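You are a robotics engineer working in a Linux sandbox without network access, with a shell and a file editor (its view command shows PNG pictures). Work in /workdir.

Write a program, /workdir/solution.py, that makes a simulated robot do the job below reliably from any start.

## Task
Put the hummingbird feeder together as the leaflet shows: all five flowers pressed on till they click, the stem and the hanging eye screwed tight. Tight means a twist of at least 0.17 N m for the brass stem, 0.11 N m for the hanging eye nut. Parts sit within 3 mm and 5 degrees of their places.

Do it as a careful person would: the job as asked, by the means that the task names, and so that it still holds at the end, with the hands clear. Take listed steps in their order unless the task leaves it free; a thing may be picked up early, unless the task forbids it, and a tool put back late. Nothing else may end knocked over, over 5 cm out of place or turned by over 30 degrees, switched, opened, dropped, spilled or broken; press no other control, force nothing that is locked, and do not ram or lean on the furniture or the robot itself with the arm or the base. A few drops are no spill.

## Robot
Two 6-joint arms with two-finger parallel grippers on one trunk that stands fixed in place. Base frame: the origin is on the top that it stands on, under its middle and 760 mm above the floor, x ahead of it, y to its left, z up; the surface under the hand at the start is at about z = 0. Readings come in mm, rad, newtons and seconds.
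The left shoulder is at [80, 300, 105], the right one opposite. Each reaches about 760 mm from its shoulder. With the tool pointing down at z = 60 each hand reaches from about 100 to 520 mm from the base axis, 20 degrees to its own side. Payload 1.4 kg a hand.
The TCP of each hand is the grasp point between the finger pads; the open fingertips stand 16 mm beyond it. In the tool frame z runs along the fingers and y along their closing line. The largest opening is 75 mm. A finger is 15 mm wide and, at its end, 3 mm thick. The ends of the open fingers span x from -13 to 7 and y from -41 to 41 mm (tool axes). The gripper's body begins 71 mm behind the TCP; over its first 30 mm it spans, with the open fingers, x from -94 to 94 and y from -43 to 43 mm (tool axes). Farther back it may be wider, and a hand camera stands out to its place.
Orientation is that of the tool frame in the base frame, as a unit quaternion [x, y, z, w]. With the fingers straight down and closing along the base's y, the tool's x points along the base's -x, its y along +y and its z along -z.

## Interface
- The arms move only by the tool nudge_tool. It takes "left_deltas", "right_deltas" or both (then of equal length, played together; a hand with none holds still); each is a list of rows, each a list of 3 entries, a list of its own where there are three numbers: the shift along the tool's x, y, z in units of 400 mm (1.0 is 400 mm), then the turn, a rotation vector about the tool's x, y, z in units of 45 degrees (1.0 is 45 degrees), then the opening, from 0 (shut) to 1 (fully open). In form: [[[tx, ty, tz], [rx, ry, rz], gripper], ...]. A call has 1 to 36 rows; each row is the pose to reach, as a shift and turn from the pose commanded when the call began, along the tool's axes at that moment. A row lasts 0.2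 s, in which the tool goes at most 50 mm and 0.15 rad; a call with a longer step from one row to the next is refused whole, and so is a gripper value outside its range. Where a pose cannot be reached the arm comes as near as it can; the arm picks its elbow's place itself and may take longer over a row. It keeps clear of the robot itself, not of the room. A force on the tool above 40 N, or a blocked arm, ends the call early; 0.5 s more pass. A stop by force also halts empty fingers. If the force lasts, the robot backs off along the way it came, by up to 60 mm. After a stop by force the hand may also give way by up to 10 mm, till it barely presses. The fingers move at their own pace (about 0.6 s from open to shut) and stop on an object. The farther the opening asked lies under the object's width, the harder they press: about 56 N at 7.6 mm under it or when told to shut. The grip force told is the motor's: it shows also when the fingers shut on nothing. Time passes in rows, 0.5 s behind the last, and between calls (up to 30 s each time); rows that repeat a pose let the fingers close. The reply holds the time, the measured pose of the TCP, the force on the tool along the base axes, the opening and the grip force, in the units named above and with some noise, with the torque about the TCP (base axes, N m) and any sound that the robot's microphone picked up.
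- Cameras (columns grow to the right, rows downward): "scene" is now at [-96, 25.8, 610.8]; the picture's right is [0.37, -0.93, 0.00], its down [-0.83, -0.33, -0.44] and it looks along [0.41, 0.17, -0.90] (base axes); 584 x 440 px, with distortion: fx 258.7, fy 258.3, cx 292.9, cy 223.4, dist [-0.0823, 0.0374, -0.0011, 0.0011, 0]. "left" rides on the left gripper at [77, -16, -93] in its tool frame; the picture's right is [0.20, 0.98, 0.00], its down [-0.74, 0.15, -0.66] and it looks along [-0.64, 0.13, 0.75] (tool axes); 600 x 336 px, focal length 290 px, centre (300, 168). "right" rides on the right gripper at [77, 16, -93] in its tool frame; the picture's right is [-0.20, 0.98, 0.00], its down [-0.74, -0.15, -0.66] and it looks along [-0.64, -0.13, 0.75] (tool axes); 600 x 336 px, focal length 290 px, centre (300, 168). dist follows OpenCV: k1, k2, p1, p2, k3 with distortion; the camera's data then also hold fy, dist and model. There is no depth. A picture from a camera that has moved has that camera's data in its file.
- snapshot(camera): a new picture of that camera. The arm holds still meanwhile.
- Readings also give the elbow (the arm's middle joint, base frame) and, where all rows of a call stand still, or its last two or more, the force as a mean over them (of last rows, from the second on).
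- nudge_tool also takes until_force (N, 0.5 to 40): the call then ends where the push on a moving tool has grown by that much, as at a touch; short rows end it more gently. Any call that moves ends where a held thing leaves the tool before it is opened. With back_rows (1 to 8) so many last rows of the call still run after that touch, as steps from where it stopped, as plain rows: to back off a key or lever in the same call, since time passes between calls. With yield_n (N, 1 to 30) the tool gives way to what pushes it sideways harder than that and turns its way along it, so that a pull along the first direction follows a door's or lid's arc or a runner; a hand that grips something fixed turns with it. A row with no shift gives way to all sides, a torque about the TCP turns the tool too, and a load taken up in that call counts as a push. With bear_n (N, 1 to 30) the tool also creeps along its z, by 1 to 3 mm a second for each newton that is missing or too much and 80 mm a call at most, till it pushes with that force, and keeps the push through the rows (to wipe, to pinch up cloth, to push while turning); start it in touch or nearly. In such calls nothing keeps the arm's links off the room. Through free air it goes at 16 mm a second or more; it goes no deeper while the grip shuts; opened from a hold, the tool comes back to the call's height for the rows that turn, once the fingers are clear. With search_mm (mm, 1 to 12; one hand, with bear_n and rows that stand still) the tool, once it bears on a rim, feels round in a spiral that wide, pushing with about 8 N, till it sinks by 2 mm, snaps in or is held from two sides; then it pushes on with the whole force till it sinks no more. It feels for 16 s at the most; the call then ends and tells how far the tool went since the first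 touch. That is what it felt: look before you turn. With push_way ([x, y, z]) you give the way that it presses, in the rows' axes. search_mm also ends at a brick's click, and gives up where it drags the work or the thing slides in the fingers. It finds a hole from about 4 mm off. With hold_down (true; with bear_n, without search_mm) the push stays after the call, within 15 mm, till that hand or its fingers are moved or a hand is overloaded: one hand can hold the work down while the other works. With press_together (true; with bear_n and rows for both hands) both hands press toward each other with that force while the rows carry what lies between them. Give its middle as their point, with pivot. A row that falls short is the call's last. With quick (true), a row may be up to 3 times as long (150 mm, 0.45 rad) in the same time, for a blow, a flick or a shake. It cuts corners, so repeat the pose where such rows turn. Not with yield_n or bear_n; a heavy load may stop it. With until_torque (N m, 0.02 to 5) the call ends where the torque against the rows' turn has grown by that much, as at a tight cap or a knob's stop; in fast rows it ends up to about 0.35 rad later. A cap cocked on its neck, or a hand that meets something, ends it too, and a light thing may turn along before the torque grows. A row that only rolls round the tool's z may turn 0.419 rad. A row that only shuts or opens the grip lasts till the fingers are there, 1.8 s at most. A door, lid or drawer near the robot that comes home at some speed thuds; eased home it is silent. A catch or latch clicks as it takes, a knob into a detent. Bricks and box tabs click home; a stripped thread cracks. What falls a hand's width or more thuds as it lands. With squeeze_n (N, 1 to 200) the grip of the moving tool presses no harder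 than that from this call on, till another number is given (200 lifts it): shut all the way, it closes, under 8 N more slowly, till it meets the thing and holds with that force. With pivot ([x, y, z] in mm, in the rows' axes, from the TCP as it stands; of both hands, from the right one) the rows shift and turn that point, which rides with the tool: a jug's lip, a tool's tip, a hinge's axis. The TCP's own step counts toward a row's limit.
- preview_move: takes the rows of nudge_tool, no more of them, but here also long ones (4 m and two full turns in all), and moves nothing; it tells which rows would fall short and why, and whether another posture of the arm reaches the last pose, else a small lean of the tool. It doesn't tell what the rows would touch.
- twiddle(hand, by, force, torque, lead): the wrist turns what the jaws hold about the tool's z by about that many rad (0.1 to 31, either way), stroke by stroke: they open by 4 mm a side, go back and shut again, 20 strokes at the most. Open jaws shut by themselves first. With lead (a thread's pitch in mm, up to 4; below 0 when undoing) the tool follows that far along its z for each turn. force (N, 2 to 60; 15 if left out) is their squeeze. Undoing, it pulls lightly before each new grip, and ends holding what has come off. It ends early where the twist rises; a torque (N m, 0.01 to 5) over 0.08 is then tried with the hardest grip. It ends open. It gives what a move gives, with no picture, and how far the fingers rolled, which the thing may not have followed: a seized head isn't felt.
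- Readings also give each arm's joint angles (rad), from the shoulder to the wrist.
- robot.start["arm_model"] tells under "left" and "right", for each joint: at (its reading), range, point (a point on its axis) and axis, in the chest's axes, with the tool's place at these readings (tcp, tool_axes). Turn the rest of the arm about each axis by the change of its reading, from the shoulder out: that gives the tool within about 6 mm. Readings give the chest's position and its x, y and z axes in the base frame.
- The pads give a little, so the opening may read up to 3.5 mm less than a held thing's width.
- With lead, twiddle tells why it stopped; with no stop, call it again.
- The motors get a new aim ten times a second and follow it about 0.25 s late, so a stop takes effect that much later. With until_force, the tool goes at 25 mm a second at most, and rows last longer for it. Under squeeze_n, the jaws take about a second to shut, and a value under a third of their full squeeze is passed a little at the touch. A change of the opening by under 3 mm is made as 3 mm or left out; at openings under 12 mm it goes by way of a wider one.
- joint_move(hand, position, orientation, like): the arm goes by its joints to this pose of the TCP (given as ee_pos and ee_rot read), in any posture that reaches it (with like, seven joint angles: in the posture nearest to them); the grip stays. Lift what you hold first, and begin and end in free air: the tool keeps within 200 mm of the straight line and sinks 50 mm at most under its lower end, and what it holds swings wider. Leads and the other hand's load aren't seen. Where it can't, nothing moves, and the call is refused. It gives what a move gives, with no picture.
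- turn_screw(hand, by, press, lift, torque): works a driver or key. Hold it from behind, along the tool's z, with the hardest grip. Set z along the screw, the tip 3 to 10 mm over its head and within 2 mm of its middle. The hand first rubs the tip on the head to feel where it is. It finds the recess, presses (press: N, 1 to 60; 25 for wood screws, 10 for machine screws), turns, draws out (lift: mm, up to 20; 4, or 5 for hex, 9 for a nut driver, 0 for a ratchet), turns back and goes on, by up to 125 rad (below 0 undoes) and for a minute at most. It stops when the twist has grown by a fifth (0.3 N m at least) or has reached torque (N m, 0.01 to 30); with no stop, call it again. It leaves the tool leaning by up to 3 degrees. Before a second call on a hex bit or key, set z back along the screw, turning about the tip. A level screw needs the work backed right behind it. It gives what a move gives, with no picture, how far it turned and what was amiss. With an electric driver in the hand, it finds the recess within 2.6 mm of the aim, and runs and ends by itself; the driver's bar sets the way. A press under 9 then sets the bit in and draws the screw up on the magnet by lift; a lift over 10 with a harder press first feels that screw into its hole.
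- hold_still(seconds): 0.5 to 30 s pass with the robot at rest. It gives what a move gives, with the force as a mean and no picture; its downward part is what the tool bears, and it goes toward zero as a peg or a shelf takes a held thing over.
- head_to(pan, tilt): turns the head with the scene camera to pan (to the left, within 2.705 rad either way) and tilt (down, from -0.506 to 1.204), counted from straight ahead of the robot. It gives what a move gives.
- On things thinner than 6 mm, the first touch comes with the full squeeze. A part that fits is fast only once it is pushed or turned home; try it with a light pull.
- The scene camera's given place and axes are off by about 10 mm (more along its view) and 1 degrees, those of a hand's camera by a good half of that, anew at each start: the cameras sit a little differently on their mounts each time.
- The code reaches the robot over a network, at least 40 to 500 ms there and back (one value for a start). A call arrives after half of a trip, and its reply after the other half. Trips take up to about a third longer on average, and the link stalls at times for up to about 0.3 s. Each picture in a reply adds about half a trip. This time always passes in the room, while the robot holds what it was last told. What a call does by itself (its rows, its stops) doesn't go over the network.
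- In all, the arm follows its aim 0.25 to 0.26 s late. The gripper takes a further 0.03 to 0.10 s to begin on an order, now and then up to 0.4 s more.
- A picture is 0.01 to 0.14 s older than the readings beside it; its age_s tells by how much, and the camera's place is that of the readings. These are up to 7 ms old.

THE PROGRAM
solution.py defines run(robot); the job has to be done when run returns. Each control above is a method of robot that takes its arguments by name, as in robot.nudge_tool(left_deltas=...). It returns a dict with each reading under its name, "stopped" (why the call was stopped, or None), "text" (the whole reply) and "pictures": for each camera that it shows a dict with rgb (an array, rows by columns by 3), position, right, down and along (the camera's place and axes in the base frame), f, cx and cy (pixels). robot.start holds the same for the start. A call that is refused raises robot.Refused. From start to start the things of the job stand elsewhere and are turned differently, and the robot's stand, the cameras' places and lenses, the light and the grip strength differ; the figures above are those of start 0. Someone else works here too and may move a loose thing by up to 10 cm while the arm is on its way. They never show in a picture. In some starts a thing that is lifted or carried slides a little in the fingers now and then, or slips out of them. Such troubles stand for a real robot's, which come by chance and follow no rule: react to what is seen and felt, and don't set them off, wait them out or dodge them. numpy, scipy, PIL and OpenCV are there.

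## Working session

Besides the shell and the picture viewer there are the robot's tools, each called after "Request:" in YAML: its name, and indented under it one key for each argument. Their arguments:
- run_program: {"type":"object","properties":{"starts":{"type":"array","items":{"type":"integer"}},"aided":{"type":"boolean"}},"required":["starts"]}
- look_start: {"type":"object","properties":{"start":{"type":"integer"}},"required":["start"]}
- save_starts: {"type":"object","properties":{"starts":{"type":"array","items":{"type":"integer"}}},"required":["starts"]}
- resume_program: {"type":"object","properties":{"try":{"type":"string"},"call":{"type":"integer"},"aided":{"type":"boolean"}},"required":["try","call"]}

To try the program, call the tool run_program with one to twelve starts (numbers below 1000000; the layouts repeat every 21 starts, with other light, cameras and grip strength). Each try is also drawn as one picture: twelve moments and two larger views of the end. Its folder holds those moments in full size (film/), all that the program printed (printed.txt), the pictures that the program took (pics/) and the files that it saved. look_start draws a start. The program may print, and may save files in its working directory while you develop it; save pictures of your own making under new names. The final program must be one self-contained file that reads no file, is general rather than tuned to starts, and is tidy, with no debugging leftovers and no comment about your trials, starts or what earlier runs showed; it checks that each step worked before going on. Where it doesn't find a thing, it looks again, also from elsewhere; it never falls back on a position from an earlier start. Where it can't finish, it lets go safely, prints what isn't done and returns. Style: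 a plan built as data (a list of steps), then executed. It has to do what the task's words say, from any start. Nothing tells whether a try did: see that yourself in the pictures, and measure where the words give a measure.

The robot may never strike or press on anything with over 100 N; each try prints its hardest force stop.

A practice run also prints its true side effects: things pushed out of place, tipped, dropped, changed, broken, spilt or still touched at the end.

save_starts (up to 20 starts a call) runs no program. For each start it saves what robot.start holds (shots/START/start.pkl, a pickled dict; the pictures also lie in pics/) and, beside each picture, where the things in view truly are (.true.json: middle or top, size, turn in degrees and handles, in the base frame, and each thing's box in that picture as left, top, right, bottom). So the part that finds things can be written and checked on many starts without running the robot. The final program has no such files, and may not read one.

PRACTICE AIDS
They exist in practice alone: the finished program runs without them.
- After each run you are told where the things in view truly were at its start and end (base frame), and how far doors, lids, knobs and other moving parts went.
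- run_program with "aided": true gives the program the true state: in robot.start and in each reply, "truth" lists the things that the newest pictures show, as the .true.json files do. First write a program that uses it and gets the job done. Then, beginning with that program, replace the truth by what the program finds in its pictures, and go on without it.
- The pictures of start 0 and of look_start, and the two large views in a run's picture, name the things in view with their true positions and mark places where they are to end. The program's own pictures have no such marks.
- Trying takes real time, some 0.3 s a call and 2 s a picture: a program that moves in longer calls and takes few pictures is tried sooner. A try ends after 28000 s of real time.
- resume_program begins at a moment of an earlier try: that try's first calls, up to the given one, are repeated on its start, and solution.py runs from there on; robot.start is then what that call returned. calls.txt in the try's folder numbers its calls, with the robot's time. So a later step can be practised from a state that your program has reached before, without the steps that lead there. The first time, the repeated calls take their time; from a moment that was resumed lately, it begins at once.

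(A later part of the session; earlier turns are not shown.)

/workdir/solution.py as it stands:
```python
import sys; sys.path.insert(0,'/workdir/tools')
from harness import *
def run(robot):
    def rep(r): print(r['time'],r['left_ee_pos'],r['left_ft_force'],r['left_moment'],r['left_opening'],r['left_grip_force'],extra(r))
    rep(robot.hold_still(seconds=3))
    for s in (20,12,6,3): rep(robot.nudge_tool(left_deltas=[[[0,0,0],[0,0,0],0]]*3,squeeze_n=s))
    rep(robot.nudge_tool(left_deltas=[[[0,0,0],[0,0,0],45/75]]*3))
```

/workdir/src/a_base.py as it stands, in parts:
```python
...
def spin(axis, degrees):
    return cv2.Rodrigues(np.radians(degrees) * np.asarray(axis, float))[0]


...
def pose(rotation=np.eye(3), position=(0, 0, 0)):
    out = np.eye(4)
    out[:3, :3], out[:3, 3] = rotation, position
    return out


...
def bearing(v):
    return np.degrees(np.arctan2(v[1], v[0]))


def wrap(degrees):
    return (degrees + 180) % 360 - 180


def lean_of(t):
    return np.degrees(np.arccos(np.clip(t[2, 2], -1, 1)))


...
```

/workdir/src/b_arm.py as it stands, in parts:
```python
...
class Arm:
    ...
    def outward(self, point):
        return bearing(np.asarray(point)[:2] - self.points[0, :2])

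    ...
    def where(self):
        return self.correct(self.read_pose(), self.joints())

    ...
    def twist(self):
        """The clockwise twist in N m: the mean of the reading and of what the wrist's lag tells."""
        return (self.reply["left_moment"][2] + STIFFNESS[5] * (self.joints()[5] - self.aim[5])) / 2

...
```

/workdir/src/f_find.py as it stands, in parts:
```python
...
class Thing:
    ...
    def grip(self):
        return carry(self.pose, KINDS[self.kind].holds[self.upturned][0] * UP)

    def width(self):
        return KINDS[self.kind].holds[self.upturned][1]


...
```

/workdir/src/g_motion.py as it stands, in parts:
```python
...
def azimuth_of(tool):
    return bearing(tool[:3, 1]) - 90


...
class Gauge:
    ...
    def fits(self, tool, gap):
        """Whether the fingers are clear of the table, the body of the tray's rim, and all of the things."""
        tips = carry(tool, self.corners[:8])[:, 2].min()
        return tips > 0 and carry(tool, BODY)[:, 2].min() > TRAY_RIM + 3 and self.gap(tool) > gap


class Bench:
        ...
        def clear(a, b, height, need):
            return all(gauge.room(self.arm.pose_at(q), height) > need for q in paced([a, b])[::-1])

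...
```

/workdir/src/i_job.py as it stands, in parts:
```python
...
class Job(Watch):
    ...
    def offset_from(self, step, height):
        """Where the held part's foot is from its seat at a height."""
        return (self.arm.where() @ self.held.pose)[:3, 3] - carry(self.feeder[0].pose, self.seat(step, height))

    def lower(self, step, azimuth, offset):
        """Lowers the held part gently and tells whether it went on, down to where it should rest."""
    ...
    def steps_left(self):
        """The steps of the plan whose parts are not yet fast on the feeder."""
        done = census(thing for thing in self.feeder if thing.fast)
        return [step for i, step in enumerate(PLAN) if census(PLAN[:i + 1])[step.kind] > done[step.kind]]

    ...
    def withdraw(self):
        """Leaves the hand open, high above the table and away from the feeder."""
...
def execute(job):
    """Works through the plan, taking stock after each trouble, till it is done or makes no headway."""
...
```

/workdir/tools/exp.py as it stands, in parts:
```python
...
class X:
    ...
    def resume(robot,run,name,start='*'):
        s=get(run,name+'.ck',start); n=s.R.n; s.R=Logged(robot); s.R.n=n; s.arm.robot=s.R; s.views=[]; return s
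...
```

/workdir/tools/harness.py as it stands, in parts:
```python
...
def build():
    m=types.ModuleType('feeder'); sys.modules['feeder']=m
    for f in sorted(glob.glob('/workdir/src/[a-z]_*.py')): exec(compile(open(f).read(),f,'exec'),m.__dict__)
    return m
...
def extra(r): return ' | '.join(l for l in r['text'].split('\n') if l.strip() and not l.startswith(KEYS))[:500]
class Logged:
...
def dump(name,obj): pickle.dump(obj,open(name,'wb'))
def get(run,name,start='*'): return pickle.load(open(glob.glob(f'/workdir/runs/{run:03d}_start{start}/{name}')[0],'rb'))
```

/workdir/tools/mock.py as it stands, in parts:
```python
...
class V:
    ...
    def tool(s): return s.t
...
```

```bash
cd /workdir; cat src/h_watch.py src/i_job.py
```

```text
# ---------------------------------------------------------------- keeping track of the feeder and the parts

# Where the hand looks at the table from: the TCP, the azimuth, the tilt and the lean.
SURVEY = [((230, 320, 150), -60, 20, 10), ((290, 430, 150), -80, -10, 10), ((260, 380, 150), 80, 5, -20),
          ((260, 410, 150), 150, -10, 0), ((290, 370, 150), 90, 20, -20), ((340, 220, 150), 70, -5, -10),
          ((270, 120, 150), 20, -5, -10), ((270, -50, 160), 30, 5, -20), ((190, -100, 160), -70, 20, 0),
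          ((230, 30, 150), -60, 10, 0), ((230, 180, 150), -70, 0, 10), ((310, 160, 150), -130, -10, 10),
          ((250, -40, 150), -110, 20, 0), ((250, -60, 150), -140, 5, 10)]
WORK_SPOTS = np.array([[190, -25, 0], [185, -50, 0], [180, -75, 0], [175, -100, 0]], float)
COVER_FOOT, COVER_TOP, FLOWER_FOOT = 28.0, 39.5, 40.0
SPIGOTS = circle(SPIGOT_RING, 5)
STUD, ROD_END = lathe((58, 3.7), (69, 3.7)), lathe((145, 2.8), (155.6, 2.8))


class Watch(Bench):
    """Finds things and looks the feeder over. The feeder's parts are listed from the basin upward."""

    def __init__(self, robot):
        super().__init__(robot)
        self.calibrated, self.tours, self.cover_spot = False, 0, None

    def tour(self):
        """Pictures of the whole table, from other places each time."""
        shift = 22 * heading(137 * self.tours) * bool(self.tours)
        self.tours += 1
        self.arm.opening, views = FULL_OPENING, []
        gauge = self.gauge()
        for position, *angles in SURVEY:
            q = self.arm.joints_for(pose(hand_rotation(*angles), position + shift))
            raised = [] if q is None else [q - lift * SHOULDER for lift in LIFTS[:6]]
            q = next((q for q in raised if gauge.room(self.arm.pose_at(q), TALLEST_LOOSE) > MARGIN + 8), None)
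            if q is not None:
                self.travel(q, TALLEST_LOOSE, settle=not self.calibrated)
                views.append(self.arm.look())
        return views

    def survey(self, views):
        """Finds the loose parts anew, looking again while some are missing. It adds to the views given."""
        wanted = Counter({name: kind.count for name, kind in KINDS.items()}) - census(self.feeder)
        for _ in range(3 if wanted else 0):
            views = views[-16:] + self.tour()
            self.calibrated = self.calibrated or calibrate(self.arm, views) >= 12
            for floors in ((3,), (3, 22, COVER_TOP)) if self.calibrated else ():
                self.loose = find(views, wanted, self.feeder, floors)
                if census(self.loose) == wanted:
                    return self.ground()
        return self.ground()

    def ground(self):
        """Notes where the parts were first seen, and sets those near the table's height on it or on the tray."""
        small = np.array([thing.core() for thing in self.loose if thing.kind not in ("basin", "cover")])
        if self.tray is None and len(small):
            self.tray = (small.min(0) + small.max(0)) / 2
        for thing in self.loose:
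            height = foot(thing.kind, thing.pose)
            if height < 11:
                on_tray = self.tray is not None and np.abs(thing.core() - self.tray)[:2].max() < TRAY_HALF
                thing.pose = shifted(thing.pose, (TRAY_FLOOR * on_tray - height) * UP)
            if thing.kind == "cover" and self.cover_spot is None:
                self.cover_spot = thing.pose[:3, 3] * [1, 1, 0]

    def spare_spots(self, kind):
        """Where a part may be put aside: in the tray if it is small, where the cover lay, or where the work is."""
        spots = [] if self.cover_spot is None else [self.cover_spot, *(self.cover_spot + circle(55, 6))]
        if self.tray is not None and kind not in ("basin", "cover"):
            grid = [np.r_[self.tray[:2] + offset, TRAY_FLOOR] for offset in product((0, -45, 45), repeat=2)]
            return grid + spots
        return spots + list(WORK_SPOTS)

    def shift_feeder(self, motion):
        for thing in self.feeder:
            thing.pose = motion @ thing.pose

    def add_to_feeder(self, thing):
        self.feeder = sorted(self.feeder + [thing], key=lambda t: t.pose[2, 3])

    def feeder_shape(self):
        if len(self.feeder) == 1:
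            return SHAPES["basin"]
        stub = {"cover": STUD, "flower": STUD, "cup": ROD_END}.get(self.feeder[-1].kind)
        layers = [] if stub is None else [("yellow", [stub])]
        for colour, things in groupby(self.feeder[:0:-1], lambda t: t.kind != "flower" and KINDS[t.kind].colour):
            layers.append((colour, [piece for t in things for piece in t.pieces(inverse(self.feeder[0].pose))]))
        return Shape(layers, 72, {"dot": SPIGOTS + (COVER_FOOT + SPIGOT_Z) * UP,
                                  "eye": SPIGOTS + (FLOWER_FOOT + EYE_Z) * UP})

    def ports(self):
        """The flowers on the feeder, by the numbers of their spigots."""
        frame = inverse(self.feeder[0].pose)
        return {round(bearing(carry(frame, t.core())) / 72) % 5: t for t in self.feeder if t.kind == "flower"}

    def sight_feeder(self, view, point):
        """Measures where a point of the feeder is as seen from here. Tells whether the feeder was seen."""
        shape, before = self.feeder_shape(), self.feeder[0].pose
        screens = self.held.pieces(view.tool()) if self.held else []
        t, _ = slide([view], shape, before, 14, screens=screens)
        spread = [3, 3, 3, 0.15, 0.15, 5] if shape.period else [3, 3, 0 if self.held else 2, 0, 0, 0]
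        found = fit(view, shape, t, spread, point, screens=screens)
        if found.support < 0.4 or abs(found.pose[2, 3]) > 10:
            return False
        upright = righted(found.pose) @ found.pose
        upright = shifted(upright, carry(found.pose, point) - carry(upright, point))
        taken = self.ports()
        turn = max(range(5), key=lambda k: sum(((i + k) % 5 in taken) == (sort == "eye") for sort, i in found.marks))
        self.shift_feeder(upright @ pose(spin(UP, -72 * turn)) @ inverse(before))
        return True

    def find_feeder(self):
        """Looks for the cover's red disc round its last place. Gives the pictures, or none if it is not found."""
        cover, views = self.feeder[1], []
        last = cover.core()
        for turns in ((0, 45), (-45, 0), (70, -70), (25, -25)):
            outward = self.arm.outward(cover.core())
            views += [self.look_at(cover.core(), outward + turn, 20, 330, berth=90) for turn in turns]
            near = [lump for lump in lumps(views, "red", last[2]) if np.linalg.norm(lump[0] - last) < 170]
            middle, radius = max(near, key=lambda lump: lump[1], default=(last, 0))
            if radius > 25:
                self.shift_feeder(pose(position=(middle - cover.core()) * [1, 1, 0]))
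            if any(self.sight_feeder(view, COVER_TOP * UP) for view in views[::-1]):
                return views
        return []

    def look_at_feeder(self, thing, turn=0):
        """Takes a picture of a part of the feeder and gives it, if it shows the feeder."""
        middle = thing.points().mean(0)
        view = self.look_at(middle, self.arm.outward(middle) + turn, 12, 190)
        return view if self.sight_feeder(view, carry(inverse(self.feeder[0].pose), middle)) else None

    def checklist(self):
        """What is looked for on the feeder: its topmost part and a flower on each spigot."""
        top, ports = [t for t in self.feeder if t.kind != "flower"][-1], self.ports()
        spots = SPIGOTS + FLOWER_FOOT * UP if len(self.feeder) > 1 else []
        return [top] + [ports.get(i) or Thing("flower", self.feeder[0].pose @ pose(position=spot), work=1)
                        for i, spot in enumerate(spots)]

    def at_its_height(self, view, thing):
        if thing in self.feeder[:2]:
            return True
        shape = SHAPES[thing.kind]
        turns = [thing.pose @ pose(spin(UP, turn)) for turn in (range(0, 180, 20) if shape.period else [0])]
        found = max((fit(view, shape, t, [0.1, 0.1, 2, 0, 0, 20 * bool(shape.period)]) for t in turns),
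                    key=lambda f: f.support)
        return found.support > 0.4 and abs(found.pose[2, 3] - thing.pose[2, 3]) < 3

    def inspect(self):
        """Looks the feeder over. What two pictures show to be otherwise than thought is noted as a trouble."""
        doubts, seated, misses = dict.fromkeys(range(len(self.checklist())), 0), False, 0
        for turn in (0, 50, -50, 20, 80, -80, -20):
            unsettled = [i for i, doubt in doubts.items() if 0 <= doubt < 2] or [0] * (not seated and doubts[0] < 0)
            if not unsettled or misses == 2:
                break
            view = self.look_at_feeder(self.checklist()[unsettled[0]], turn)
            if view is None:
                misses += 1
                continue
            seated = seated or self.at_its_height(view, self.checklist()[0])
            for i, thing in enumerate(self.checklist()):
                there = thing in self.feeder[:2] or presence(view, thing, [t for t in self.feeder if t is not thing])
                if there is not None:
                    doubts[i] += -1 if there == (thing in self.feeder) else 1
        if misses == 2:
            raise Trouble("the feeder is not where it was")
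        things, remarks = self.checklist(), []
        for thing in (things[i] for i, doubt in doubts.items() if doubt > 0):
            remarks.append(f"a {thing.kind} is {'missing' if thing in self.feeder else 'on unexpectedly'}")
            (self.feeder.remove if thing in self.feeder else self.add_to_feeder)(thing)
        if not seated and things[0] in self.feeder:
            things[0].fast = False
            remarks.append(f"the {things[0].kind} is not seen at its height")
        if remarks:
            raise Trouble(", ".join(remarks))
# ---------------------------------------------------------------- the job

HOVER = 6.0
DITHER = np.r_[np.zeros((2, 3)), circle(2.2, 6)[[0, 3, 1, 4, 2, 5]], circle(4.2, 6)[[0, 3, 1, 4, 2, 5]]]
UPRIGHT_ENOUGH = {"stem": (0, 7), "nut": (0, 12, 20, 28), "flower": (0, 10, 18), "cup": (0, 15, 25, 32)}
ON_ITS_SIDE = (85, 92, 99)
TURNS = sorted(range(-105, 106, 15), key=abs)
# How far a twist reading must exceed the twist asked for, given the wrist's friction, and where turning stops.
TWIST_SURE, TWIST_AMPLE = 0.15, 0.22


class Job(Watch):
    """Builds the feeder."""

    # Fetching and putting down

    def places(self, lean, spots, turns=TURNS):
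        """Tool poses that bring the held part down at a free spot with this lean."""
        gauge = Gauge(self.loose + self.feeder, self.held.width() + SLACK, self.held)
        for turn, spot in product(turns, spots):
            tool = self.carrying(spot, self.arm.outward(spot) + turn, lean)
            tool = shifted(tool, (spot[2] - foot(self.held.kind, tool @ self.held.pose)) * UP)
            if gauge.fits(tool, 8) and self.reaches(tool, shifted(tool, 30 * UP)):
                yield tool

    def put_down(self, leans, spots, turns=TURNS):
        """Lowers the held part at the first lean and spot that will do. Gives it as it should come to rest."""
        tool = next((tool for lean in leans for tool in self.places(lean, spots, turns)), None)
        if tool is None:
            raise Trouble(f"there is no place to put the {self.held.kind}")
        self.travel(shifted(tool, 30 * UP))
        self.arm.move(shifted(tool, 6 * UP), step=6)
        self.arm.move(tool, step=2)
        kind, t, self.held = self.held.kind, tool @ self.held.pose, None
        lean = min(KINDS[kind].leans, key=lambda a: abs(a - lean_of(t)))
        resting = righted(t, lean) @ t
        return Thing(kind, shifted(resting, (foot(kind, t) - foot(kind, resting)) * UP), upturned=lean == 180)

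    def upending(self, thing):
        """A grasp of a fallen part and the least lean at which it can then be put down, or None."""
        grasps = list(self.grasps(thing, (0, 12, -12, 20, -20, 26, -26, 31, -31, 35, -35)))
        self.loose.remove(thing)
        try:
            for lean, tool in product(ON_ITS_SIDE if thing.upturned else UPRIGHT_ENOUGH[thing.kind], grasps):
                self.held = Thing(thing.kind, inverse(tool) @ thing.pose, thing.upturned)
                if next(self.places(lean + 2, self.spare_spots(thing.kind)), None) is not None:
                    return tool, lean
            return None
        finally:
            self.loose, self.held = self.loose + [thing], None

    def stand_up(self, thing):
        """Turns a fallen part toward upright on the table, or first lays it across the arm where that can be done."""
        tool, lean = self.upending(thing) or (next(self.grasps(thing, (0, 12, 24)), None), None)
        if tool is None:
            raise Trouble(f"the {thing.kind} lies where the hand cannot take it")
        leans, turns = ([lean_of(thing.pose)], (90, -90, 70, -70)) if lean is None else (lean + np.arange(7), TURNS)
        self.pick(thing, tool)
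        self.sight_held(self.arm.look())
        self.loose.append(self.put_down(leans, self.spare_spots(thing.kind), turns))
        self.let_go(self.loose[-1])

    def fetch(self, kind, tilts):
        """Takes a part of this kind upright into the hand."""
        for _ in range(5):
            things = sorted((t for t in self.loose if t.kind == kind), key=lambda t: round(lean_of(t.pose) / 20))
            if not things:
                raise Trouble(f"no {kind} is in sight")
            for thing in things:
                tool = next(self.grasps(thing, tilts), None) if lean_of(thing.pose) < 20 else None
                if tool is not None:
                    return self.pick(thing, tool)
            if lean_of(things[-1].pose) < 20:
                raise Trouble(f"the {kind} stands where the hand cannot take it")
            self.stand_up(things[-1])
        raise Trouble(f"the {kind} does not get upright")

    def stand_basin(self, step):
        """Brings the basin to where the arm has room to work on the feeder's top."""
        self.fetch(step.kind, (25, 30, 20))
        spots = sorted(WORK_SPOTS, key=lambda s: any(np.linalg.norm((t.core() - s)[:2]) < 145 for t in self.loose))
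        self.add_to_feeder(self.put_down([0], spots))
        return self.feeder[0]

    # Setting parts on

    def seat(self, step, height):
        """The point of the feeder, in its own frame, where the step's part goes."""
        if step.kind != "flower":
            return height * UP
        return SPIGOTS[min(set(range(5)) - set(self.ports()))] + height * UP

    def over(self, step, height, azimuth):
        return self.carrying(carry(self.feeder[0].pose, self.seat(step, height)), azimuth)

    def clear_height(self, step):
        """The height on the feeder at which the step's part passes over all of it."""
        return max(step.entry, max(t.top() for t in self.feeder) - self.feeder[0].pose[2, 3]) + HOVER

    def tilts_for(self, point):
        """The hand's tilts with which it can work at a point."""
        azimuth = self.arm.outward(point) + 30
        return [tilt for tilt in (12, 18, 25, 30) if self.reaches(holding(point, azimuth, tilt))] or [30]

    def sight_both(self, step):
        view = self.arm.look()
        self.sight_held(view)
        if not self.sight_feeder(view, self.seat(step, step.entry)):
            raise Trouble("the feeder is not where it was")

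    def align(self, step, azimuth):
        """Brings the held part just over its seat, measuring both in the same pictures."""
        for _ in range(4):
            self.sight_both(step)
            goal = self.over(step, step.entry + HOVER, azimuth)
            if np.linalg.norm((goal - self.arm.where())[:3, 3]) < 3:
                return
            self.arm.move(shifted(goal, max(self.arm.where()[2, 3] - goal[2, 3], 0) * UP), goal, step=8, settle=True)

    def align_cover(self, step, azimuth):
        """The cover hides the basin, so the two are measured side by side."""
        high = self.clear_height(step) + 2 * HOVER
        self.travel(shifted(self.over(step, high, azimuth), 115 * heading(azimuth + 90)), settle=True)
        self.sight_both(step)
        self.arm.move(self.over(step, high, azimuth), step=20)
        self.arm.move(self.over(step, step.entry + HOVER, azimuth), step=5, settle=True)
        self.sight_held(self.arm.look())

    def offset_from(self, step, height):
        """Where the held part's foot is from its seat at a height."""
        return (self.arm.where() @ self.held.pose)[:3, 3] - carry(self.feeder[0].pose, self.seat(step, height))

    def lower(self, step, azimuth, offset):
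        """Lowers the held part gently and tells whether it went on, down to where it should rest."""
        start = self.arm.home_in(shifted(self.over(step, step.entry + 2, azimuth), offset))
        depth = step.entry - step.rest
        self.arm.move(shifted(start, -(2 + min(depth, 8)) * UP), step=1.5)
        self.arm.press(3)
        if depth > 8:
            if self.offset_from(step, step.entry)[2] > -5.5:
                return False
            self.arm.move(shifted(start, -(2 + depth) * UP), step=3, push=3)
        if step.kind == "cover":
            return abs(self.offset_from(step, step.rest)[2]) < 6
        self.sight_both(step)
        miss = self.offset_from(step, step.rest)
        return np.linalg.norm(miss[:2]) < 4.5 and -4 < miss[2] < min(0.55 * depth, 4)

    def set_on(self, step):
        """Fetches the step's part and leaves it, still gripped, loosely on its seat."""
        high = self.clear_height(step)
        point = carry(self.feeder[0].pose, self.seat(step, high + KINDS[step.kind].holds[0][0] + 5))
        self.fetch(step.kind, self.tilts_for(point))
        outward, turns = self.arm.outward(point), (50, 40, 30, 15) if step.pitch else ()
        azimuth = outward + next((a for a in turns if self.reaches(self.over(step, high + 3, outward + a))), 0)
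        if step.kind != "cover":
            self.travel(self.over(step, high, azimuth), settle=True)
        for offset in DITHER:
            (self.align_cover if step.kind == "cover" else self.align)(step, azimuth)
            if self.lower(step, azimuth, spin(UP, azimuth) @ offset):
                break
            self.arm.move(self.over(step, step.entry + HOVER, azimuth), step=4, settle=True)
        else:
            raise Trouble(f"the {step.kind} does not go on")
        yaw = pose(spin(UP, bearing((self.arm.where() @ self.held.pose)[:3, 0])))
        if step.kind == "cover":
            self.feeder[0].pose = shifted(yaw, self.feeder[0].pose[:3, 3])
        thing, self.held = Thing(step.kind, shifted(yaw, carry(self.feeder[0].pose, self.seat(step, step.seat)))), None
        self.add_to_feeder(thing)
        return thing

    def take_hold(self, thing):
        """Comes down on a part of the feeder and grips it."""
        if self.look_at_feeder(thing) is None:
            raise Trouble("the feeder is not where it was")
        tool = holding(thing.grip(), self.arm.outward(thing.grip()), self.tilts_for(thing.grip() + 20 * UP)[0])
        heights = [shifted(tool, share * (self.headroom(thing, tool) + 7) * UP) for share in (1, 0.7, 0.4)]
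        self.arm.opening, self.arm.clicked = thing.width() + SLACK, False
        self.travel(next(filter(self.reaches, heights), tool))
        self.arm.move(tool, step=5)
        self.close_on(thing)

    # The ways to make a part fast

    def rest(self, thing, step):
        """Parts that only lie on their seats need nothing more."""

    def clip(self, thing, step):
        """Presses harder and harder till the part clicks.

        One that is seen on its spigot and takes a second full press without a click is on already.
        """
        thing.work += 1
        for newtons in range(8, 34, 4):
            if not self.arm.clicked:
                self.arm.press(newtons)
        if not self.arm.clicked and thing.work < 2:
            raise Trouble(f"the {thing.kind} does not click")

    def screw(self, thing, step):
        """Turns a part down stroke by stroke till the twist rises, then tightens it."""
        axis, tilt = thing.grip(), 180 - lean_of(self.arm.where())
        first, last = (self.farthest_turn(axis + 3 * UP, tilt, sense) for sense in (1, -1))
        needed, limit = 360 * (step.rest - step.seat) / step.pitch, 0.12
        enough = max(thing.work, needed) + 0.6 * needed
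        while thing.work < enough:
            tool = self.arm.pose_at(self.arm.aim)
            pace = {"step": 10.5, "until_torque": limit} if thing.work > 0.7 * needed else {}
            self.arm.press(5 if thing.work < 300 else 10)
            stopped = self.arm.move(*arc(tool, last, axis), push=self.arm.push, **pace)
            stiff = stopped or self.arm.twist() > 0.2
            thing.work += clockwise(tool, azimuth_of(self.arm.where()))
            self.regrip(thing, holding(axis, first, tilt))
            if stiff and self.tighten(thing, step):
                return
            limit += 0.04 * stopped
        raise Trouble(f"the {thing.kind} does not get tight")

    def farthest_turn(self, point, tilt, sense):
        """The last azimuth, going to one side, at which the hand can hold a point."""
        azimuths = self.arm.outward(point) + sense * np.arange(0, 121, 5)
        within = takewhile(lambda a: self.reaches(holding(point, a, tilt), leeway=0.1), azimuths[1:])
        return [azimuths[0], *within][-1]

    def regrip(self, thing, tool):
        """Opens, turns back about the part and grips it again."""
        self.arm.press(0)
        self.arm.grip(thing.width() + SLACK)
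        self.arm.move(*arc(tool, azimuth_of(self.arm.where()), thing.grip())[::-1], tool)
        self.close_on(thing)

    def tighten(self, thing, step):
        """Turns on by small steps with the hardest grip, holding the feeder down. Tells if the twist was there."""
        self.arm.grip(0, squeeze_n=200)
        self.arm.press(14)
        tool, excess = self.arm.pose_at(self.arm.aim), []
        for angle in range(3, 46, 3):
            self.arm.move(turned(tool, UP, -angle, thing.grip()), push=14)
            excess.append(self.arm.twist() - step.twist)
            if excess[-1] > TWIST_AMPLE or angle > 18 and excess[-1] < 0:
                break
        self.arm.move(turned(tool, UP, 4 - angle, thing.grip()), push=14)
        return excess[-1] > TWIST_AMPLE or np.mean(excess[-3:]) > TWIST_SURE

    # Running the plan

    def steps_left(self):
        """The steps of the plan whose parts are not yet fast on the feeder."""
        done = census(thing for thing in self.feeder if thing.fast)
        return [step for i, step in enumerate(PLAN) if census(PLAN[:i + 1])[step.kind] > done[step.kind]]

    def do(self, step):
        """Does what is left of a step and checks the result."""
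        thing = next((t for t in self.feeder if t.kind == step.kind and not t.fast), None)
        if thing:
            self.take_hold(thing)
        else:
            thing = step.bring(self, step)
        step.finish(self, thing, step)
        thing.fast = True
        self.let_go(thing)
        self.inspect()

    def free_hand(self):
        """Puts down what the hand still holds, opens it and rises."""
        self.arm.press(0)
        if self.held and self.arm.width() > self.held.width() - 6:
            self.rise(max(30, self.skyline() + MARGIN - foot(self.held.kind, self.arm.where() @ self.held.pose)))
            leans = [0, lean_of(pose(hand_rotation(0, 0)) @ self.held.pose)]
            self.loose.append(self.put_down(leans, self.spare_spots(self.held.kind)))
        self.held = None
        self.arm.grip(self.arm.width() + SLACK)
        self.rise(60)

    def take_stock(self):
        """Frees the hand and finds out anew where everything is. A bare basin counts as a loose part."""
        self.free_hand()
        views = self.find_feeder() if len(self.feeder) > 1 else []
        if views:
            self.inspect()
        elif len(self.feeder) > 2:
            raise Trouble("the feeder is not found")
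        else:
            self.feeder = []
        self.survey(views)
        self.in_doubt = False

    def withdraw(self):
        """Leaves the hand open, high above the table and away from the feeder."""
        try:
            self.free_hand()
            self.travel(pose(hand_rotation(0, 10), [280, 300, 200]))
        except (Trouble, self.arm.robot.Refused) as trouble:
            print(f"Trouble while withdrawing the hand: {trouble}")
        self.arm.grip(FULL_OPENING)


def clockwise(tool, azimuth):
    """How far a tool has to turn clockwise to face along an azimuth."""
    return (azimuth_of(tool) - azimuth + 20) % 360 - 20


def arc(tool, azimuth, axis):
    """Poses that turn a tool clockwise about an upright axis till it faces along an azimuth."""
    sweep = clockwise(tool, azimuth)
    return [turned(tool, UP, -a, axis) for a in np.linspace(0, sweep, int(abs(sweep) / 15) + 2)[1:]]


@dataclass
class Step:
    """A part, how it is brought to its place and how it is made fast there.

    Heights are those of its foot on the feeder: where it meets its seat, where it rests loosely and
    where it ends. The twist is the least that counts as tight, in N m.
    """
    text: str
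    kind: str
    bring: object
    finish: object
    entry: float = 0.0
    rest: float = 0.0
    seat: float = 0.0
    pitch: float = 0.0
    twist: float = 0.0


PLAN = [
    Step("stand the basin within reach", "basin", Job.stand_basin, Job.rest),
    Step("lay the cover on the basin", "cover", Job.set_on, Job.rest, entry=61, rest=COVER_FOOT, seat=COVER_FOOT),
    *[Step(f"press flower {n} on till it clicks", "flower", Job.set_on, Job.clip,
           entry=48.5, rest=41, seat=FLOWER_FOOT) for n in range(1, 6)],
    Step("screw the brass stem tight", "stem", Job.set_on, Job.screw,
         entry=69, rest=65, seat=58, pitch=1.25, twist=0.17),
    Step("slide the ant moat cup onto the stem", "cup", Job.set_on, Job.rest, entry=156, rest=117.5, seat=117.5),
    Step("screw the hanging eye tight", "nut", Job.set_on, Job.screw,
         entry=156, rest=152, seat=145.7, pitch=1.0, twist=0.11),
]
PATIENCE = 9


def execute(job):
    """Works through the plan, taking stock after each trouble, till it is done or makes no headway."""
    fewest_left = len(PLAN)
    while (job.in_doubt or job.steps_left()) and job.setbacks < PATIENCE:
        try:
            if job.in_doubt:
                job.take_stock()
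            else:
                job.do(job.steps_left()[0])
                if len(job.steps_left()) < fewest_left:
                    fewest_left, job.setbacks = len(job.steps_left()), 0
        except (Trouble, job.arm.robot.Refused) as trouble:
            print(f"Trouble: {trouble}")
            job.in_doubt, job.setbacks = True, job.setbacks + 1


def run(robot):
    job = Job(robot)
    execute(job)
    job.withdraw()
    if job.steps_left():
        print("Not done: " + "; ".join(step.text for step in job.steps_left()))
    else:
        print("The feeder is put together" + (", but the last check failed." if job.in_doubt else "."))
```

```bash
cd /workdir; cat tools/mock.py /tmp/up.py tools/show.py tools/logs.py /tmp/l.py; cat /tmp/tf.sh; ls runs
```

```text
"""kinematic dry run: no pictures, perfect arm"""
import sys; sys.path.insert(0,'/workdir/tools')
from harness import *
F=build(); globals().update({k:v for k,v in F.__dict__.items() if not k.startswith('__')})
class Rb:
    class Refused(Exception): pass
    start=pickle.load(open('/workdir/shots/7/start.pkl','rb'))
class M: path=[]; rows=0; calls=0; width=75; job=None; ext=[]
def play(s,postures,**o):
    q=s.aim; M.rows+=len(postures); M.calls+=1
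    g=M.job.gauge()
    for p in postures:
        assert s.leeway(p)>-0.02,('limit',p)
        c=carry(s.pose_at(p),g.corners); c=c[c[:,2]<130]
        if len(c): M.ext.append(np.r_[c.min(0),c.max(0)])
    s.reply=dict(s.reply); a=np.array(s.reply['left_joint angles']); a[JOINTS]=q; s.reply['left_joint angles']=a; s.reply['left_ee_pos']=s.forward(q)[:3,3]
    return False
Arm.play=play
def grip(s,o,**k):
    s.opening=min(o,75); s.reply=dict(s.reply); s.reply['left_opening']=s.opening; M.calls+=1; return s.opening
Arm.grip=grip
def close_on(s,t): s.arm.grip(t.width()); s.arm.opening=0
Bench.close_on=close_on
class V:
    def __init__(s,a): s.t=a.where(); s.e=a.error; s.hidden=paint(hand_pieces(a.width()),Camera(np.eye(4),a.error))>0
    def tool(s): return s.t
    def camera(s): return Camera(s.t,s.e)
    solid={'red':np.ones(SIZE,bool),'yellow':np.ones(SIZE,bool)}
def look(a):
    a.reply=dict(a.reply); a.reply['left_opening']=a.opening or a.width(); M.calls+=1; return V(a)
Arm.look=look
F.refine=lambda v,k,t,r: Fit(t,1)
Bench.sight_held=lambda s,v:None
Watch.sight_feeder=lambda s,v,p:True
Watch.at_its_height=lambda s,v,t:True
_p=F.presence
F.presence=lambda v,t,o: None if _p(v,t,o) is None else t in M.job.feeder
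def mk(kind,x,y,z=4,lean=0,yaw=0):
    t=pose(spin(UP,yaw)@spin([0,1,0],lean)); th=Thing(kind,t,upturned=lean==180); th.pose=shifted(t,np.array([x,y,0])-th.core()*[1,1,0]+(z-foot(kind,t))*UP); return th
def layout(tx=340,stem=(0,0),nut=(0,0)):
    j=Job(Rb); M.job=j; j.arm.reply=dict(j.arm.reply); j.calibrated=True
    j.loose=[mk('basin',tx-10,-110,0),mk('cover',tx-25,430,0),mk('cup',tx+60,240),mk('stem',tx+60,142 if not stem[0] else 142,4,*stem),mk('nut',tx-10,140,4,*nut)]+[mk('flower',tx+x,y) for x,y in((-72,262),(-12,262),(-72,201),(-12,201),(-70,139))]
    j.ground(); j.free_hand(); j.in_doubt=False; return j
def fake_screw(j,th,st):
    tilt=180-lean_of(j.arm.where()); a=[j.farthest_turn(th.grip()+3*UP,tilt,s)-j.arm.outward(th.grip()) for s in(1,-1)]
    print('   sweep',np.round(a),'tilt %.0f'%tilt); ax=th.grip(); o=j.arm.outward(ax)
    j.arm.move(*arc(j.arm.pose_at(j.arm.aim),o+a[1],ax),push=10); j.regrip(th,holding(ax,o+a[0],tilt))
for s in PLAN:
    if s.pitch: s.finish=fake_screw
    if s.kind=='flower': s.finish=Job.rest
if __name__=='__main__':
    for tx,move in eval(sys.argv[1]):
        j=layout(tx); print('==',tx,move); M.ext=[]
        while j.steps_left():
            st=j.steps_left()[0]; M.rows=M.calls=0; t0=time.time()
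            try:
                j.do(st)
                if st.kind=='cover' and move: j.shift_feeder(pose(position=(*move,0)))
                if st.kind in('cover','stem','cup','nut'):
                    j.in_doubt=True; F.lumps=lambda *a:[]; j.find_feeder(); j.inspect(); j.tour(); j.in_doubt=False
            except Trouble as e: print('TROUBLE',st.text,e); print([f.name for f in traceback.extract_tb(e.__traceback__)]); break
            if st.kind!='flower': print(st.kind,'rows',M.rows,'calls',M.calls,'cpu %.1f'%(time.time()-t0))
        j.withdraw(); E=np.array(M.ext); print('extent',E[:,:3].min(0),E[:,3:].max(0))
import sys; sys.path.insert(0,'/workdir/tools')
from mock import *
def desc(j,t):
    f=t[:3,2]; az=azimuth_of(t); return 'az%+4.0f tilt%+3.0f'%(wrap(az-j.arm.outward(t[:3,3])),np.degrees(np.arctan2(f@heading(az),-f[2])))
_pick=Bench.pick
def pick(s,th,tool): M.txt+=' | pick '+desc(s,tool); _pick(s,th,tool)
Bench.pick=pick
_pd=Job.put_down
def pd(s,*a):
    h=s.held; r=_pd(s,*a); t=s.arm.where(); M.txt+=' put '+desc(s,t)+' lean %.0f at %s'%(lean_of(t@h.pose),r.core()[:2].round()); return r
Job.put_down=pd
kind,lean=sys.argv[1],float(sys.argv[2])
for tx,x,y in eval(sys.argv[3]):
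  for yaw in range(0,360,45):
    j=layout(tx); 

    j.loose=[t for t in j.loose if t.kind in ('cup','nut','stem') and t.kind!=kind and (kind=='flower' or kind=='stem' and np.linalg.norm(t.core()[:2]-[x,y])>75)]+[mk(kind,x,y,4,lean,yaw)]
    j.feeder=[mk('basin',190,-25,0),mk('cover',190,-25,28)]; M.txt=''; M.ext=[]; t0=time.time()
    try: j.fetch(kind,(12,18))
    except Trouble as e: M.txt+=' TROUBLE '+str(e)
    E=np.array(M.ext or [np.zeros(6)]); print(tx,yaw,M.txt,'ext',E[:,:2].min(0).round(),E[:,3:5].max(0).round(),'%.0fs'%(time.time()-t0))
import sys; sys.path.insert(0,'/workdir/tools')
from harness import *
from logs import *
F=build(); globals().update({k:v for k,v in F.__dict__.items() if not k.startswith('__')})
def zoom(v,items,size=300,pad=8,edges=True,text='',k=None):
    """items: (shape,pose[,screens])"""
    if not hasattr(v,'ratio'): v.develop()
    c=v.camera(); P=[];E=[np.zeros((0,2))]
    for it in items:
        for col,pts,n in outline(v,c,it[0],it[1],*it[2:]):
            p=c.project(pts); P.append(p)
            if len(p): e,g=colour_edges(v,col,p,n,2); E.append(e[g])
    P=np.concatenate(P)
    if not len(P): P=np.array([[0,0],[599,335.]])
    lo=np.maximum(P.min(0)-pad,0).astype(int); hi=np.minimum(P.max(0)+pad,[599,335]).astype(int)
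    k=k or size/(hi-lo+1).max()
    im=cv2.resize(bright(v.rgb,0.6,1.2)[lo[1]:hi[1]+1,lo[0]:hi[0]+1],None,fx=k,fy=k,interpolation=cv2.INTER_CUBIC)
    for pts,col in ((P,(0,255,255)),)+(((np.concatenate(E),(0,0,255)),) if edges else ()):
        for p in pts: cv2.circle(im,tuple(int(a) for a in (p-lo+.5)*k),1,col,-1)
    im=im[::-1,::-1].copy(); cv2.putText(im,text,(3,14),0,.45,(0,0,0),2);cv2.putText(im,text,(3,14),0,.45,(255,255,255),1); return im
def fitshape(f): return f['shape'] or SHAPES[f['name']]
def byn(V,n): return next(v for v in V if v.n==n)
def showfits(v,sel=None,**k):
    v.arm.error=np.r_[v.error,0,0][:14]
    return zoom(v,[(fitshape(f),f['pose'],f['k'].get('screens',())) for f in v.fits if sel is None or sel(f)],text=f"{v.n} "+' '.join('%.2f'%f['support'] for f in v.fits),**k)
import pickle,glob,numpy as np,cv2
np.set_printoptions(suppress=True,linewidth=200)
def load(n):
    f=glob.glob(f'/workdir/runs/{n:03d}_*/log.pkl')[0]; return pickle.load(open(f,'rb'))
def snaps(L):
    out=[];last=L[0]['r']
    for e in L:
        if 'left_ee_pos' in e['r']: last=e['r']
        if e['name']=='snapshot':
            h=e['kw']['camera']; out.append(dict(h=h,tag=e['tag'],pic=e['r']['pictures'][h],truth=e['r'].get('truth'),r=last))
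    return out
def bright(im,g=0.65,k=1.15): return np.clip(255*k*(im/255.)**g,0,255).astype(np.uint8)
def grid(ims,cols):
    h=max(i.shape[0] for i in ims); w=max(i.shape[1] for i in ims)
    ims=[cv2.copyMakeBorder(i,0,h-i.shape[0],0,w-i.shape[1],0) for i in ims]
    while len(ims)%cols: ims.append(np.zeros_like(ims[0]))
    return np.vstack([np.hstack(ims[i:i+cols]) for i in range(0,len(ims),cols)])
def save(f,im): cv2.imwrite('/workdir/view/'+f,im[:,:,::-1])
def load(n,start=None):
    f=glob.glob(f'/workdir/runs/{n:03d}_start{"*" if start is None else start}*/log.pkl')[0]; return pickle.load(open(f,'rb'))
def scatter(x,y,s=None,title='',ylim=None,size=(300,220)):
    im=np.full((size[1],size[0],3),255,np.uint8); x=np.array(x,float); y=np.array(y,float); lo,hi=ylim or (y.min(),y.max())
    X=30+(x-x.min())/(np.ptp(x)+1e-9)*(size[0]-40); f=lambda y:size[1]-20-(y-lo)/(hi-lo+1e-9)*(size[1]-40)
    cv2.line(im,(25,int(f(0))),(size[0],int(f(0))),(180,180,180))
    for i in range(len(x)): cv2.circle(im,(int(X[i]),int(f(y[i]))),2 if s is None else int(s[i]),(0,0,200),1)
    for t,p in ((title,(60,12)),('%.2f'%hi,(0,24)),('%.2f'%lo,(0,size[1]-20)),('%.2f'%x.min(),(20,size[1]-4)),('%.2f'%x.max(),(size[0]-40,size[1]-4))): cv2.putText(im,t,p,0,.4,(0,0,0))
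    return im
import sys; sys.path.insert(0,'/workdir/tools')
from harness import *
run,start,a,b=map(int,sys.argv[1:5])
for e in get(run,'log.pkl',start):
    if a<=e['n']<=b:
        r=e['r']; kw={k:v for k,v in e['kw'].items() if k!='left_deltas'}; rows=e['kw'].get('left_deltas')
        print(e['n'],e['name'][:5],kw or '',(len(rows),(np.array(rows[-1][0])*400).round(1),round(rows[-1][2]*75,1)) if rows else '',*( (r['time'],r['left_ee_pos'],'F',r['left_ft_force'],'w',r['left_opening'],r['left_grip_force']) if 'left_ee_pos' in r else ()),extra(r)[:100])
cd /workdir; python3 tools/tfind.py 27:1 27:2 27:4 28:9 28:0 30:2 > /tmp/r1.txt 2>&1 & python3 tools/tfind.py 28:14 28:16 28:17 28:19 30:7 > /tmp/r2.txt 2>&1; wait; cat /tmp/r1.txt /tmp/r2.txt
002_start1
004_start7
005_start7
006_start7
007_start12
007_start7
008_start7
009_start7
010_start7
011_start7
012_start10
012_start11
012_start12
012_start7
013_start7
014_start7
015_start7
016_start7
017_start7
018_start7
019_start7
020_start7
021_start7
022_start7
023_start7
024_start7
025_start7
026_start7
027_start1
027_start2
027_start4
028_start0
028_start14
028_start16
028_start17
028_start19
028_start9
029_start7
030_start2
030_start7
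031_start7
032_start7
```

```bash
cd /workdir; (python3 tools/mock.py "((340,None),(240,(35,-93)),(340,(0,40)))" > /tmp/m1.txt 2>&1 & python3 tools/mock.py "((290,(90,40)),(240,(-60,-60)),(290,(-70,70)))" > /tmp/m2.txt 2>&1; wait); cat /tmp/m1.txt /tmp/m2.txt
```

```text
== 340 None
basin rows 73 calls 15 cpu 1.8
cover rows 331 calls 55 cpu 11.0
   sweep [ 105. -105.] tilt 12
stem rows 395 calls 63 cpu 17.2
cup rows 338 calls 57 cpu 11.5
   sweep [ 65. -60.] tilt 12
nut rows 383 calls 61 cpu 11.9
extent [  70.66 -186.6    -5.02] [482.6  512.78 130.  ]
== 240 (35, -93)
basin rows 76 calls 15 cpu 1.6
cover rows 335 calls 55 cpu 10.5
   sweep [ 60. -60.] tilt 18
stem rows 359 calls 61 cpu 15.4
cup rows 352 calls 57 cpu 14.0
   sweep [ 55. -50.] tilt 25
nut rows 376 calls 61 cpu 12.5
extent [  51.84 -202.87   -5.02] [426.69 517.27 130.  ]
== 340 (0, 40)
basin rows 73 calls 15 cpu 1.5
cover rows 332 calls 55 cpu 12.0
   sweep [ 110. -110.] tilt 12
stem rows 391 calls 61 cpu 16.4
cup rows 394 calls 67 cpu 20.2
   sweep [ 75. -70.] tilt 12
nut rows 404 calls 61 cpu 14.7
extent [  67.01 -186.6    -5.02] [482.6  512.78 130.  ]
== 290 (90, 40)
basin rows 77 calls 15 cpu 1.7
cover rows 330 calls 55 cpu 12.3
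   sweep [ 100. -100.] tilt 12
stem rows 381 calls 61 cpu 16.0
cup rows 343 calls 57 cpu 12.8
   sweep [ 60. -55.] tilt 12
nut rows 384 calls 61 cpu 15.7
extent [ 101.65 -185.96   -5.03] [435.04 513.76 130.  ]
== 240 (-60, -60)
basin rows 76 calls 15 cpu 1.5
cover rows 331 calls 55 cpu 11.9
   sweep [ 85. -85.] tilt 12
stem rows 419 calls 71 cpu 19.0
cup rows 350 calls 59 cpu 15.6
   sweep [ 60. -60.] tilt 18
nut rows 408 calls 63 cpu 14.7
extent [ -55.49 -214.19   -5.02] [426.69 517.27 130.  ]
== 290 (-70, 70)
basin rows 77 calls 15 cpu 1.3
cover rows 336 calls 55 cpu 12.0
   sweep [ 110. -110.] tilt 12
stem rows 428 calls 65 cpu 15.5
cup rows 385 calls 65 cpu 15.9
   sweep [ 75. -75.] tilt 12
nut rows 417 calls 65 cpu 12.7
extent [  21.55 -185.96   -5.03] [435.04 513.76 130.  ]
```

```bash
cd /workdir; cat > tools/devrun.py <<'EOF'
"""runs the sources with logging; solution.py in development only imports this"""
import sys; sys.path.insert(0,'/workdir/tools')
from harness import *
F=build(); globals().update({k:v for k,v in F.__dict__.items() if not k.startswith('__')})
class D: views=[]; R=None; job=None; t0=0; stack=[]; out=None; stop=None
class Enough(Exception): pass
def log(*a):
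    print(f'[{D.R.n}]',*a,file=D.out,flush=True)
def tr(v,*names):
    return ' '.join(f"{t['name'].split()[-1]}{[int(a) for a in t['centre']]}t{t['tilt']}y{t['yaw']:.0f}" for n in names for t in (getattr(v,'truth',None) or []) if t['name'].endswith('port' if n=='flower' else n))
def wrapm(cls,name,after=None,before=None):
    f=getattr(cls,name)
    def g(self,*a,**k):
        D.stack.append(name); pre=before(self,*a,**k) if before else None
        try: r=f(self,*a,**k)
        except (Trouble,D.R.Refused) as e:
            if not getattr(e,'seen',0): e.seen=1; log('TROUBLE',e,'in','>'.join(D.stack),'|',extra(D.R.last)); print(D.R.n,'>'.join(D.stack))
            raise
        finally: D.stack.pop()
        if after: after(self,r,pre,*a,**k)
        return r
    setattr(cls,name,g)
    for s in PLAN:
        if s.finish is f: s.finish=g
        if s.bring is f: s.bring=g
    return g
def onlook(arm,v,pre):
    v.truth=D.R.last.get('truth'); v.n=D.R.n; v.tag='>'.join(D.stack); v.fits=[]; v.error=arm.error.copy(); D.views.append(v)
    for old in D.views[-45:-44]:
        for k in ('ratio','tint','channels','mask','solid','hidden'): old.__dict__.pop(k,None)
wrapm(Arm,'look',onlook)
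_fit=F.fit
def fit2(view,shape,t,*a,**k):
    r=_fit(view,shape,t,*a,**k)
    if 'survey' not in D.stack or 'sight_feeder' in D.stack:
        name=next((n for n,s in SHAPES.items() if s is shape),'feeder')
        view.fits.append(dict(name=name,shape=shape if name=='feeder' else None,t=t,a=a,k=k,pose=r.pose,support=r.support,why=D.stack[-1]))
        if D.stack[-1]!='at_its_height' or r.support>0.4:
            log('  fit',D.stack[-1],name,'s%.2f'%r.support,r.pose[:3,3].round(1),'lean %.1f yaw %.0f'%(lean_of(r.pose),bearing(r.pose[:3,0])),'marks',''.join(s[0]+str(i) for s,i in r.marks),'|',tr(view,'basin' if name=='feeder' else name) if name!='flower' else '')
    return r
F.fit=fit2
_pres=F.presence
def pres(view,thing,others):
    r=_pres(view,thing,others); D.pres.append(thing.kind[0]+{None:'?',True:'+',False:'-'}[r]); return r
F.presence=pres; D.pres=[]
_cal=F.calibrate
def cal(arm,views):
    r=_cal(arm,views); log('calibrated',r,arm.error); return r
F.calibrate=cal
def onsend(arm,r,pre,rows,**k):
    e=extra(arm.reply)
    if e and ('heard' in e.lower() or 'sound' in e.lower() or arm.reply['stopped']): log('   text',e[:200])
wrapm(Arm,'send',onsend)
def onhome(arm,r,pre,goal): log('  home miss',(arm.where()-goal)[:3,3],'bias',(r-goal)[:2,3],'calls',D.R.n-pre)
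wrapm(Arm,'home_in',onhome,lambda s,g:D.R.n)
def things(j): return '; '.join(f'{t.kind}{t.pose[:3,3].round().astype(int).tolist()}l{lean_of(t.pose):.0f}' for t in j.loose)
wrapm(Job,'survey',lambda j,r,p,k:log('survey',things(j),'real %.0f'%(time.time()-D.t0)))
def onpick(j,r,p,thing,tool): log('picked',thing.kind,'az %.0f'%wrap(azimuth_of(tool)-j.arm.outward(tool[:3,3])),'tilt %.0f'%(180-lean_of(tool)),'w',j.arm.width(),'grip',j.held.grip().round(1))
wrapm(Job,'pick',onpick)
wrapm(Job,'sight_held',lambda j,r,p,v:log('  held grip',j.held.grip().round(1),'axis',j.held.pose[:3,2].round(3)))
def onlower(j,r,p,step,az,off):
    log('lower',step.kind,'ON' if r else 'MISS','from rest',spin(UP,-az)@j.offset_from(step,step.rest),'dither',(spin(UP,-az)@off)[:2],'F',j.arm.reply['left_ft_force'])
wrapm(Job,'lower',onlower)
wrapm(Job,'regrip',lambda j,r,p,th,tool:log('  regrip w',j.arm.width(),'miss',(j.arm.where()-tool)[:3,3].round(1),'before: twist %.2f az %.0f work %.0f'%p),lambda j,th,tool:(j.arm.twist(),wrap(azimuth_of(j.arm.where())-j.arm.outward(th.grip())),th.work))
_tw=Arm.twist
def tw(arm):
    r=_tw(arm)
    if D.stack and D.stack[-1]=='tighten': log('  twist %.2f'%r,'M',arm.reply['left_moment'][2],'az %.1f'%azimuth_of(arm.where()))
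    return r
Arm.twist=tw
wrapm(Job,'tighten',lambda j,r,p,*a:log('tighten',r))
for n in ('travel','look_at','stand_up','fetch','align','align_cover','set_on','stand_basin','take_hold','sight_feeder','free_hand','let_go','close_on','at_its_height','look_at_feeder','take_stock','withdraw','tour'): wrapm(Job,n)
wrapm(Job,'find_feeder',lambda j,r,p:log('find_feeder',len(r),j.feeder[0].pose[:3,3]))
wrapm(Job,'put_down',lambda j,r,p,*a:log('put_down',r.kind,r.pose[:3,3],'lean %.0f'%lean_of(r.pose),'tilt %.0f'%(180-lean_of(j.arm.where()))))
wrapm(Job,'inspect',lambda j,r,p:log('inspect',''.join(D.pres),'views',len(D.views)-p),lambda j:D.pres.clear() or len(D.views))
wrapm(Job,'upending',lambda j,r,p,t:log('upending',None if r is None else (r[1],r[0][:3,2])))
for n in ('clip','screw'): wrapm(Job,n,lambda j,r,p,th,st:log('fast',th.kind,'push',j.arm.push,'F',j.arm.reply['left_ft_force']))
def ondo(j,r,p,step):
    log('DONE',step.text,'t',j.arm.reply['time'],'real %.0f'%(time.time()-D.t0),tr(D.views[-1],step.kind,'basin'))
    n=len(PLAN)-len(j.steps_left()); dump(f'job{n}.ck',(j,D.R.n))
    if D.stop and n>=D.stop: raise Enough
wrapm(Job,'do',ondo)
def save_all():
    for v in D.views:
        for k in ('ratio','tint','channels','mask','solid','hidden'): v.__dict__.pop(k,None)
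    dump('views.pkl',D.views); dump('log.pkl',D.R.log)
def run(robot,resume=None,patience=4,stop=None):
    D.R=Logged(robot); D.t0=time.time(); D.out=open('dev.txt','w'); F.PATIENCE=patience; D.stop=stop
    try:
        if resume is None: F.run(D.R)
        else:
            job,D.R.n=get(resume[0],f'job{resume[2]}.ck',resume[1]); job.arm.robot=D.R
            execute(job); job.withdraw(); print('left',[s.text for s in job.steps_left()])
    except Enough: pass
    finally: save_all(); print('real %.0f s'%(time.time()-D.t0))
EOF
cat > /tmp/stub.py <<'EOF'
import sys; sys.path.insert(0,'/workdir/tools')
from devrun import run
EOF
cp /tmp/stub.py solution.py; python3 -c "
import sys; sys.path.insert(0,'/workdir/tools')
import devrun"; free -m
```

```text
               total        used        free      shared  buff/cache   available
Mem:            3984         366        3575          13         266        3617
Swap:              0           0           0
```

```bash
cd /workdir; cat solution.py; (python3 /tmp/up.py stem 92 "((340,370,170),)" > /tmp/m1.txt 2>&1 & python3 /tmp/up.py nut 90 "((340,330,140),)" > /tmp/m2.txt 2>&1; wait); cat /tmp/m1.txt /tmp/m2.txt
```

```text
import sys; sys.path.insert(0,'/workdir/tools')
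from devrun import run
340 0  | pick az +20 tilt+12 put az +79 tilt+12 lean 92 at [336. 253.] | pick az +78 tilt-31 put az  +0 tilt+60 lean 1 at [334. 201.] | pick az  +0 tilt+12 ext [119. 104.] [497. 486.] 3s
340 45  TROUBLE the stem lies where the hand cannot take it ext [0. 0.] [0. 0.] 0s
340 90  TROUBLE the stem lies where the hand cannot take it ext [0. 0.] [0. 0.] 0s
340 135  | pick az -26 tilt+31 put az-104 tilt-60 lean 1 at [334. 200.] | pick az  +3 tilt+12 ext [175.   1.] [402. 364.] 3s
340 180  | pick az +27 tilt+31 put az-104 tilt-60 lean 1 at [334. 200.] | pick az  +3 tilt+12 ext [141.   1.] [400. 330.] 3s
340 225  | pick az +77 tilt+31 put az-104 tilt-60 lean 1 at [334. 201.] | pick az  +3 tilt+12 ext [172. -23.] [401. 331.] 3s
340 270  | pick az -60 tilt +0 put az +78 tilt -0 lean 92 at [336. 253.] | pick az +78 tilt-31 put az  +0 tilt+60 lean 1 at [334. 200.] | pick az  -0 tilt+12 ext [119.  25.] [439. 486.] 4s
340 315  | pick az -19 tilt +0 put az +78 tilt -0 lean 92 at [336. 253.] | pick az +78 tilt-31 put az  +0 tilt+60 lean 1 at [334. 201.] | pick az  +0 tilt+12 ext [119.  35.] [504. 486.] 4s
340 0  | pick az +30 tilt +0 put az +88 tilt +0 lean 90 at [336. 207.] | pick az -93 tilt+31 put az -60 tilt-39 lean 20 at [289. 200.] | pick az -60 tilt+12 ext [217.   6.] [439. 392.] 8s
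340 45  | pick az +75 tilt-31 put az  +0 tilt+39 lean 20 at [334. 200.] | pick az  +0 tilt+12 ext [140.  40.] [488. 331.] 5s
340 90  | pick az -60 tilt+31 put az -60 tilt-39 lean 20 at [289. 201.] | pick az -60 tilt+12 ext [217.   6.] [404. 330.] 4s
340 135  | pick az -15 tilt+31 put az -60 tilt-39 lean 20 at [289. 201.] | pick az -60 tilt+12 ext [170.   7.] [401. 328.] 3s
340 180  | pick az +31 tilt+31 put az -60 tilt-39 lean 20 at [289. 200.] | pick az -60 tilt+12 ext [149.   7.] [400. 328.] 3s
340 225  | pick az +77 tilt+31 put az -60 tilt-39 lean 20 at [289. 201.] | pick az -60 tilt+12 ext [170. -19.] [400. 331.] 5s
340 270  | pick az -58 tilt-31 put az  +0 tilt+39 lean 20 at [334. 200.] | pick az  -0 tilt+12 ext [140. -40.] [421. 329.] 4s
340 315  | pick az -14 tilt +0 put az +88 tilt +0 lean 90 at [336. 207.] | pick az -93 tilt+31 put az -60 tilt-39 lean 20 at [289. 200.] | pick az -60 tilt+12 ext [217.   6.] [439. 392.] 7s
```

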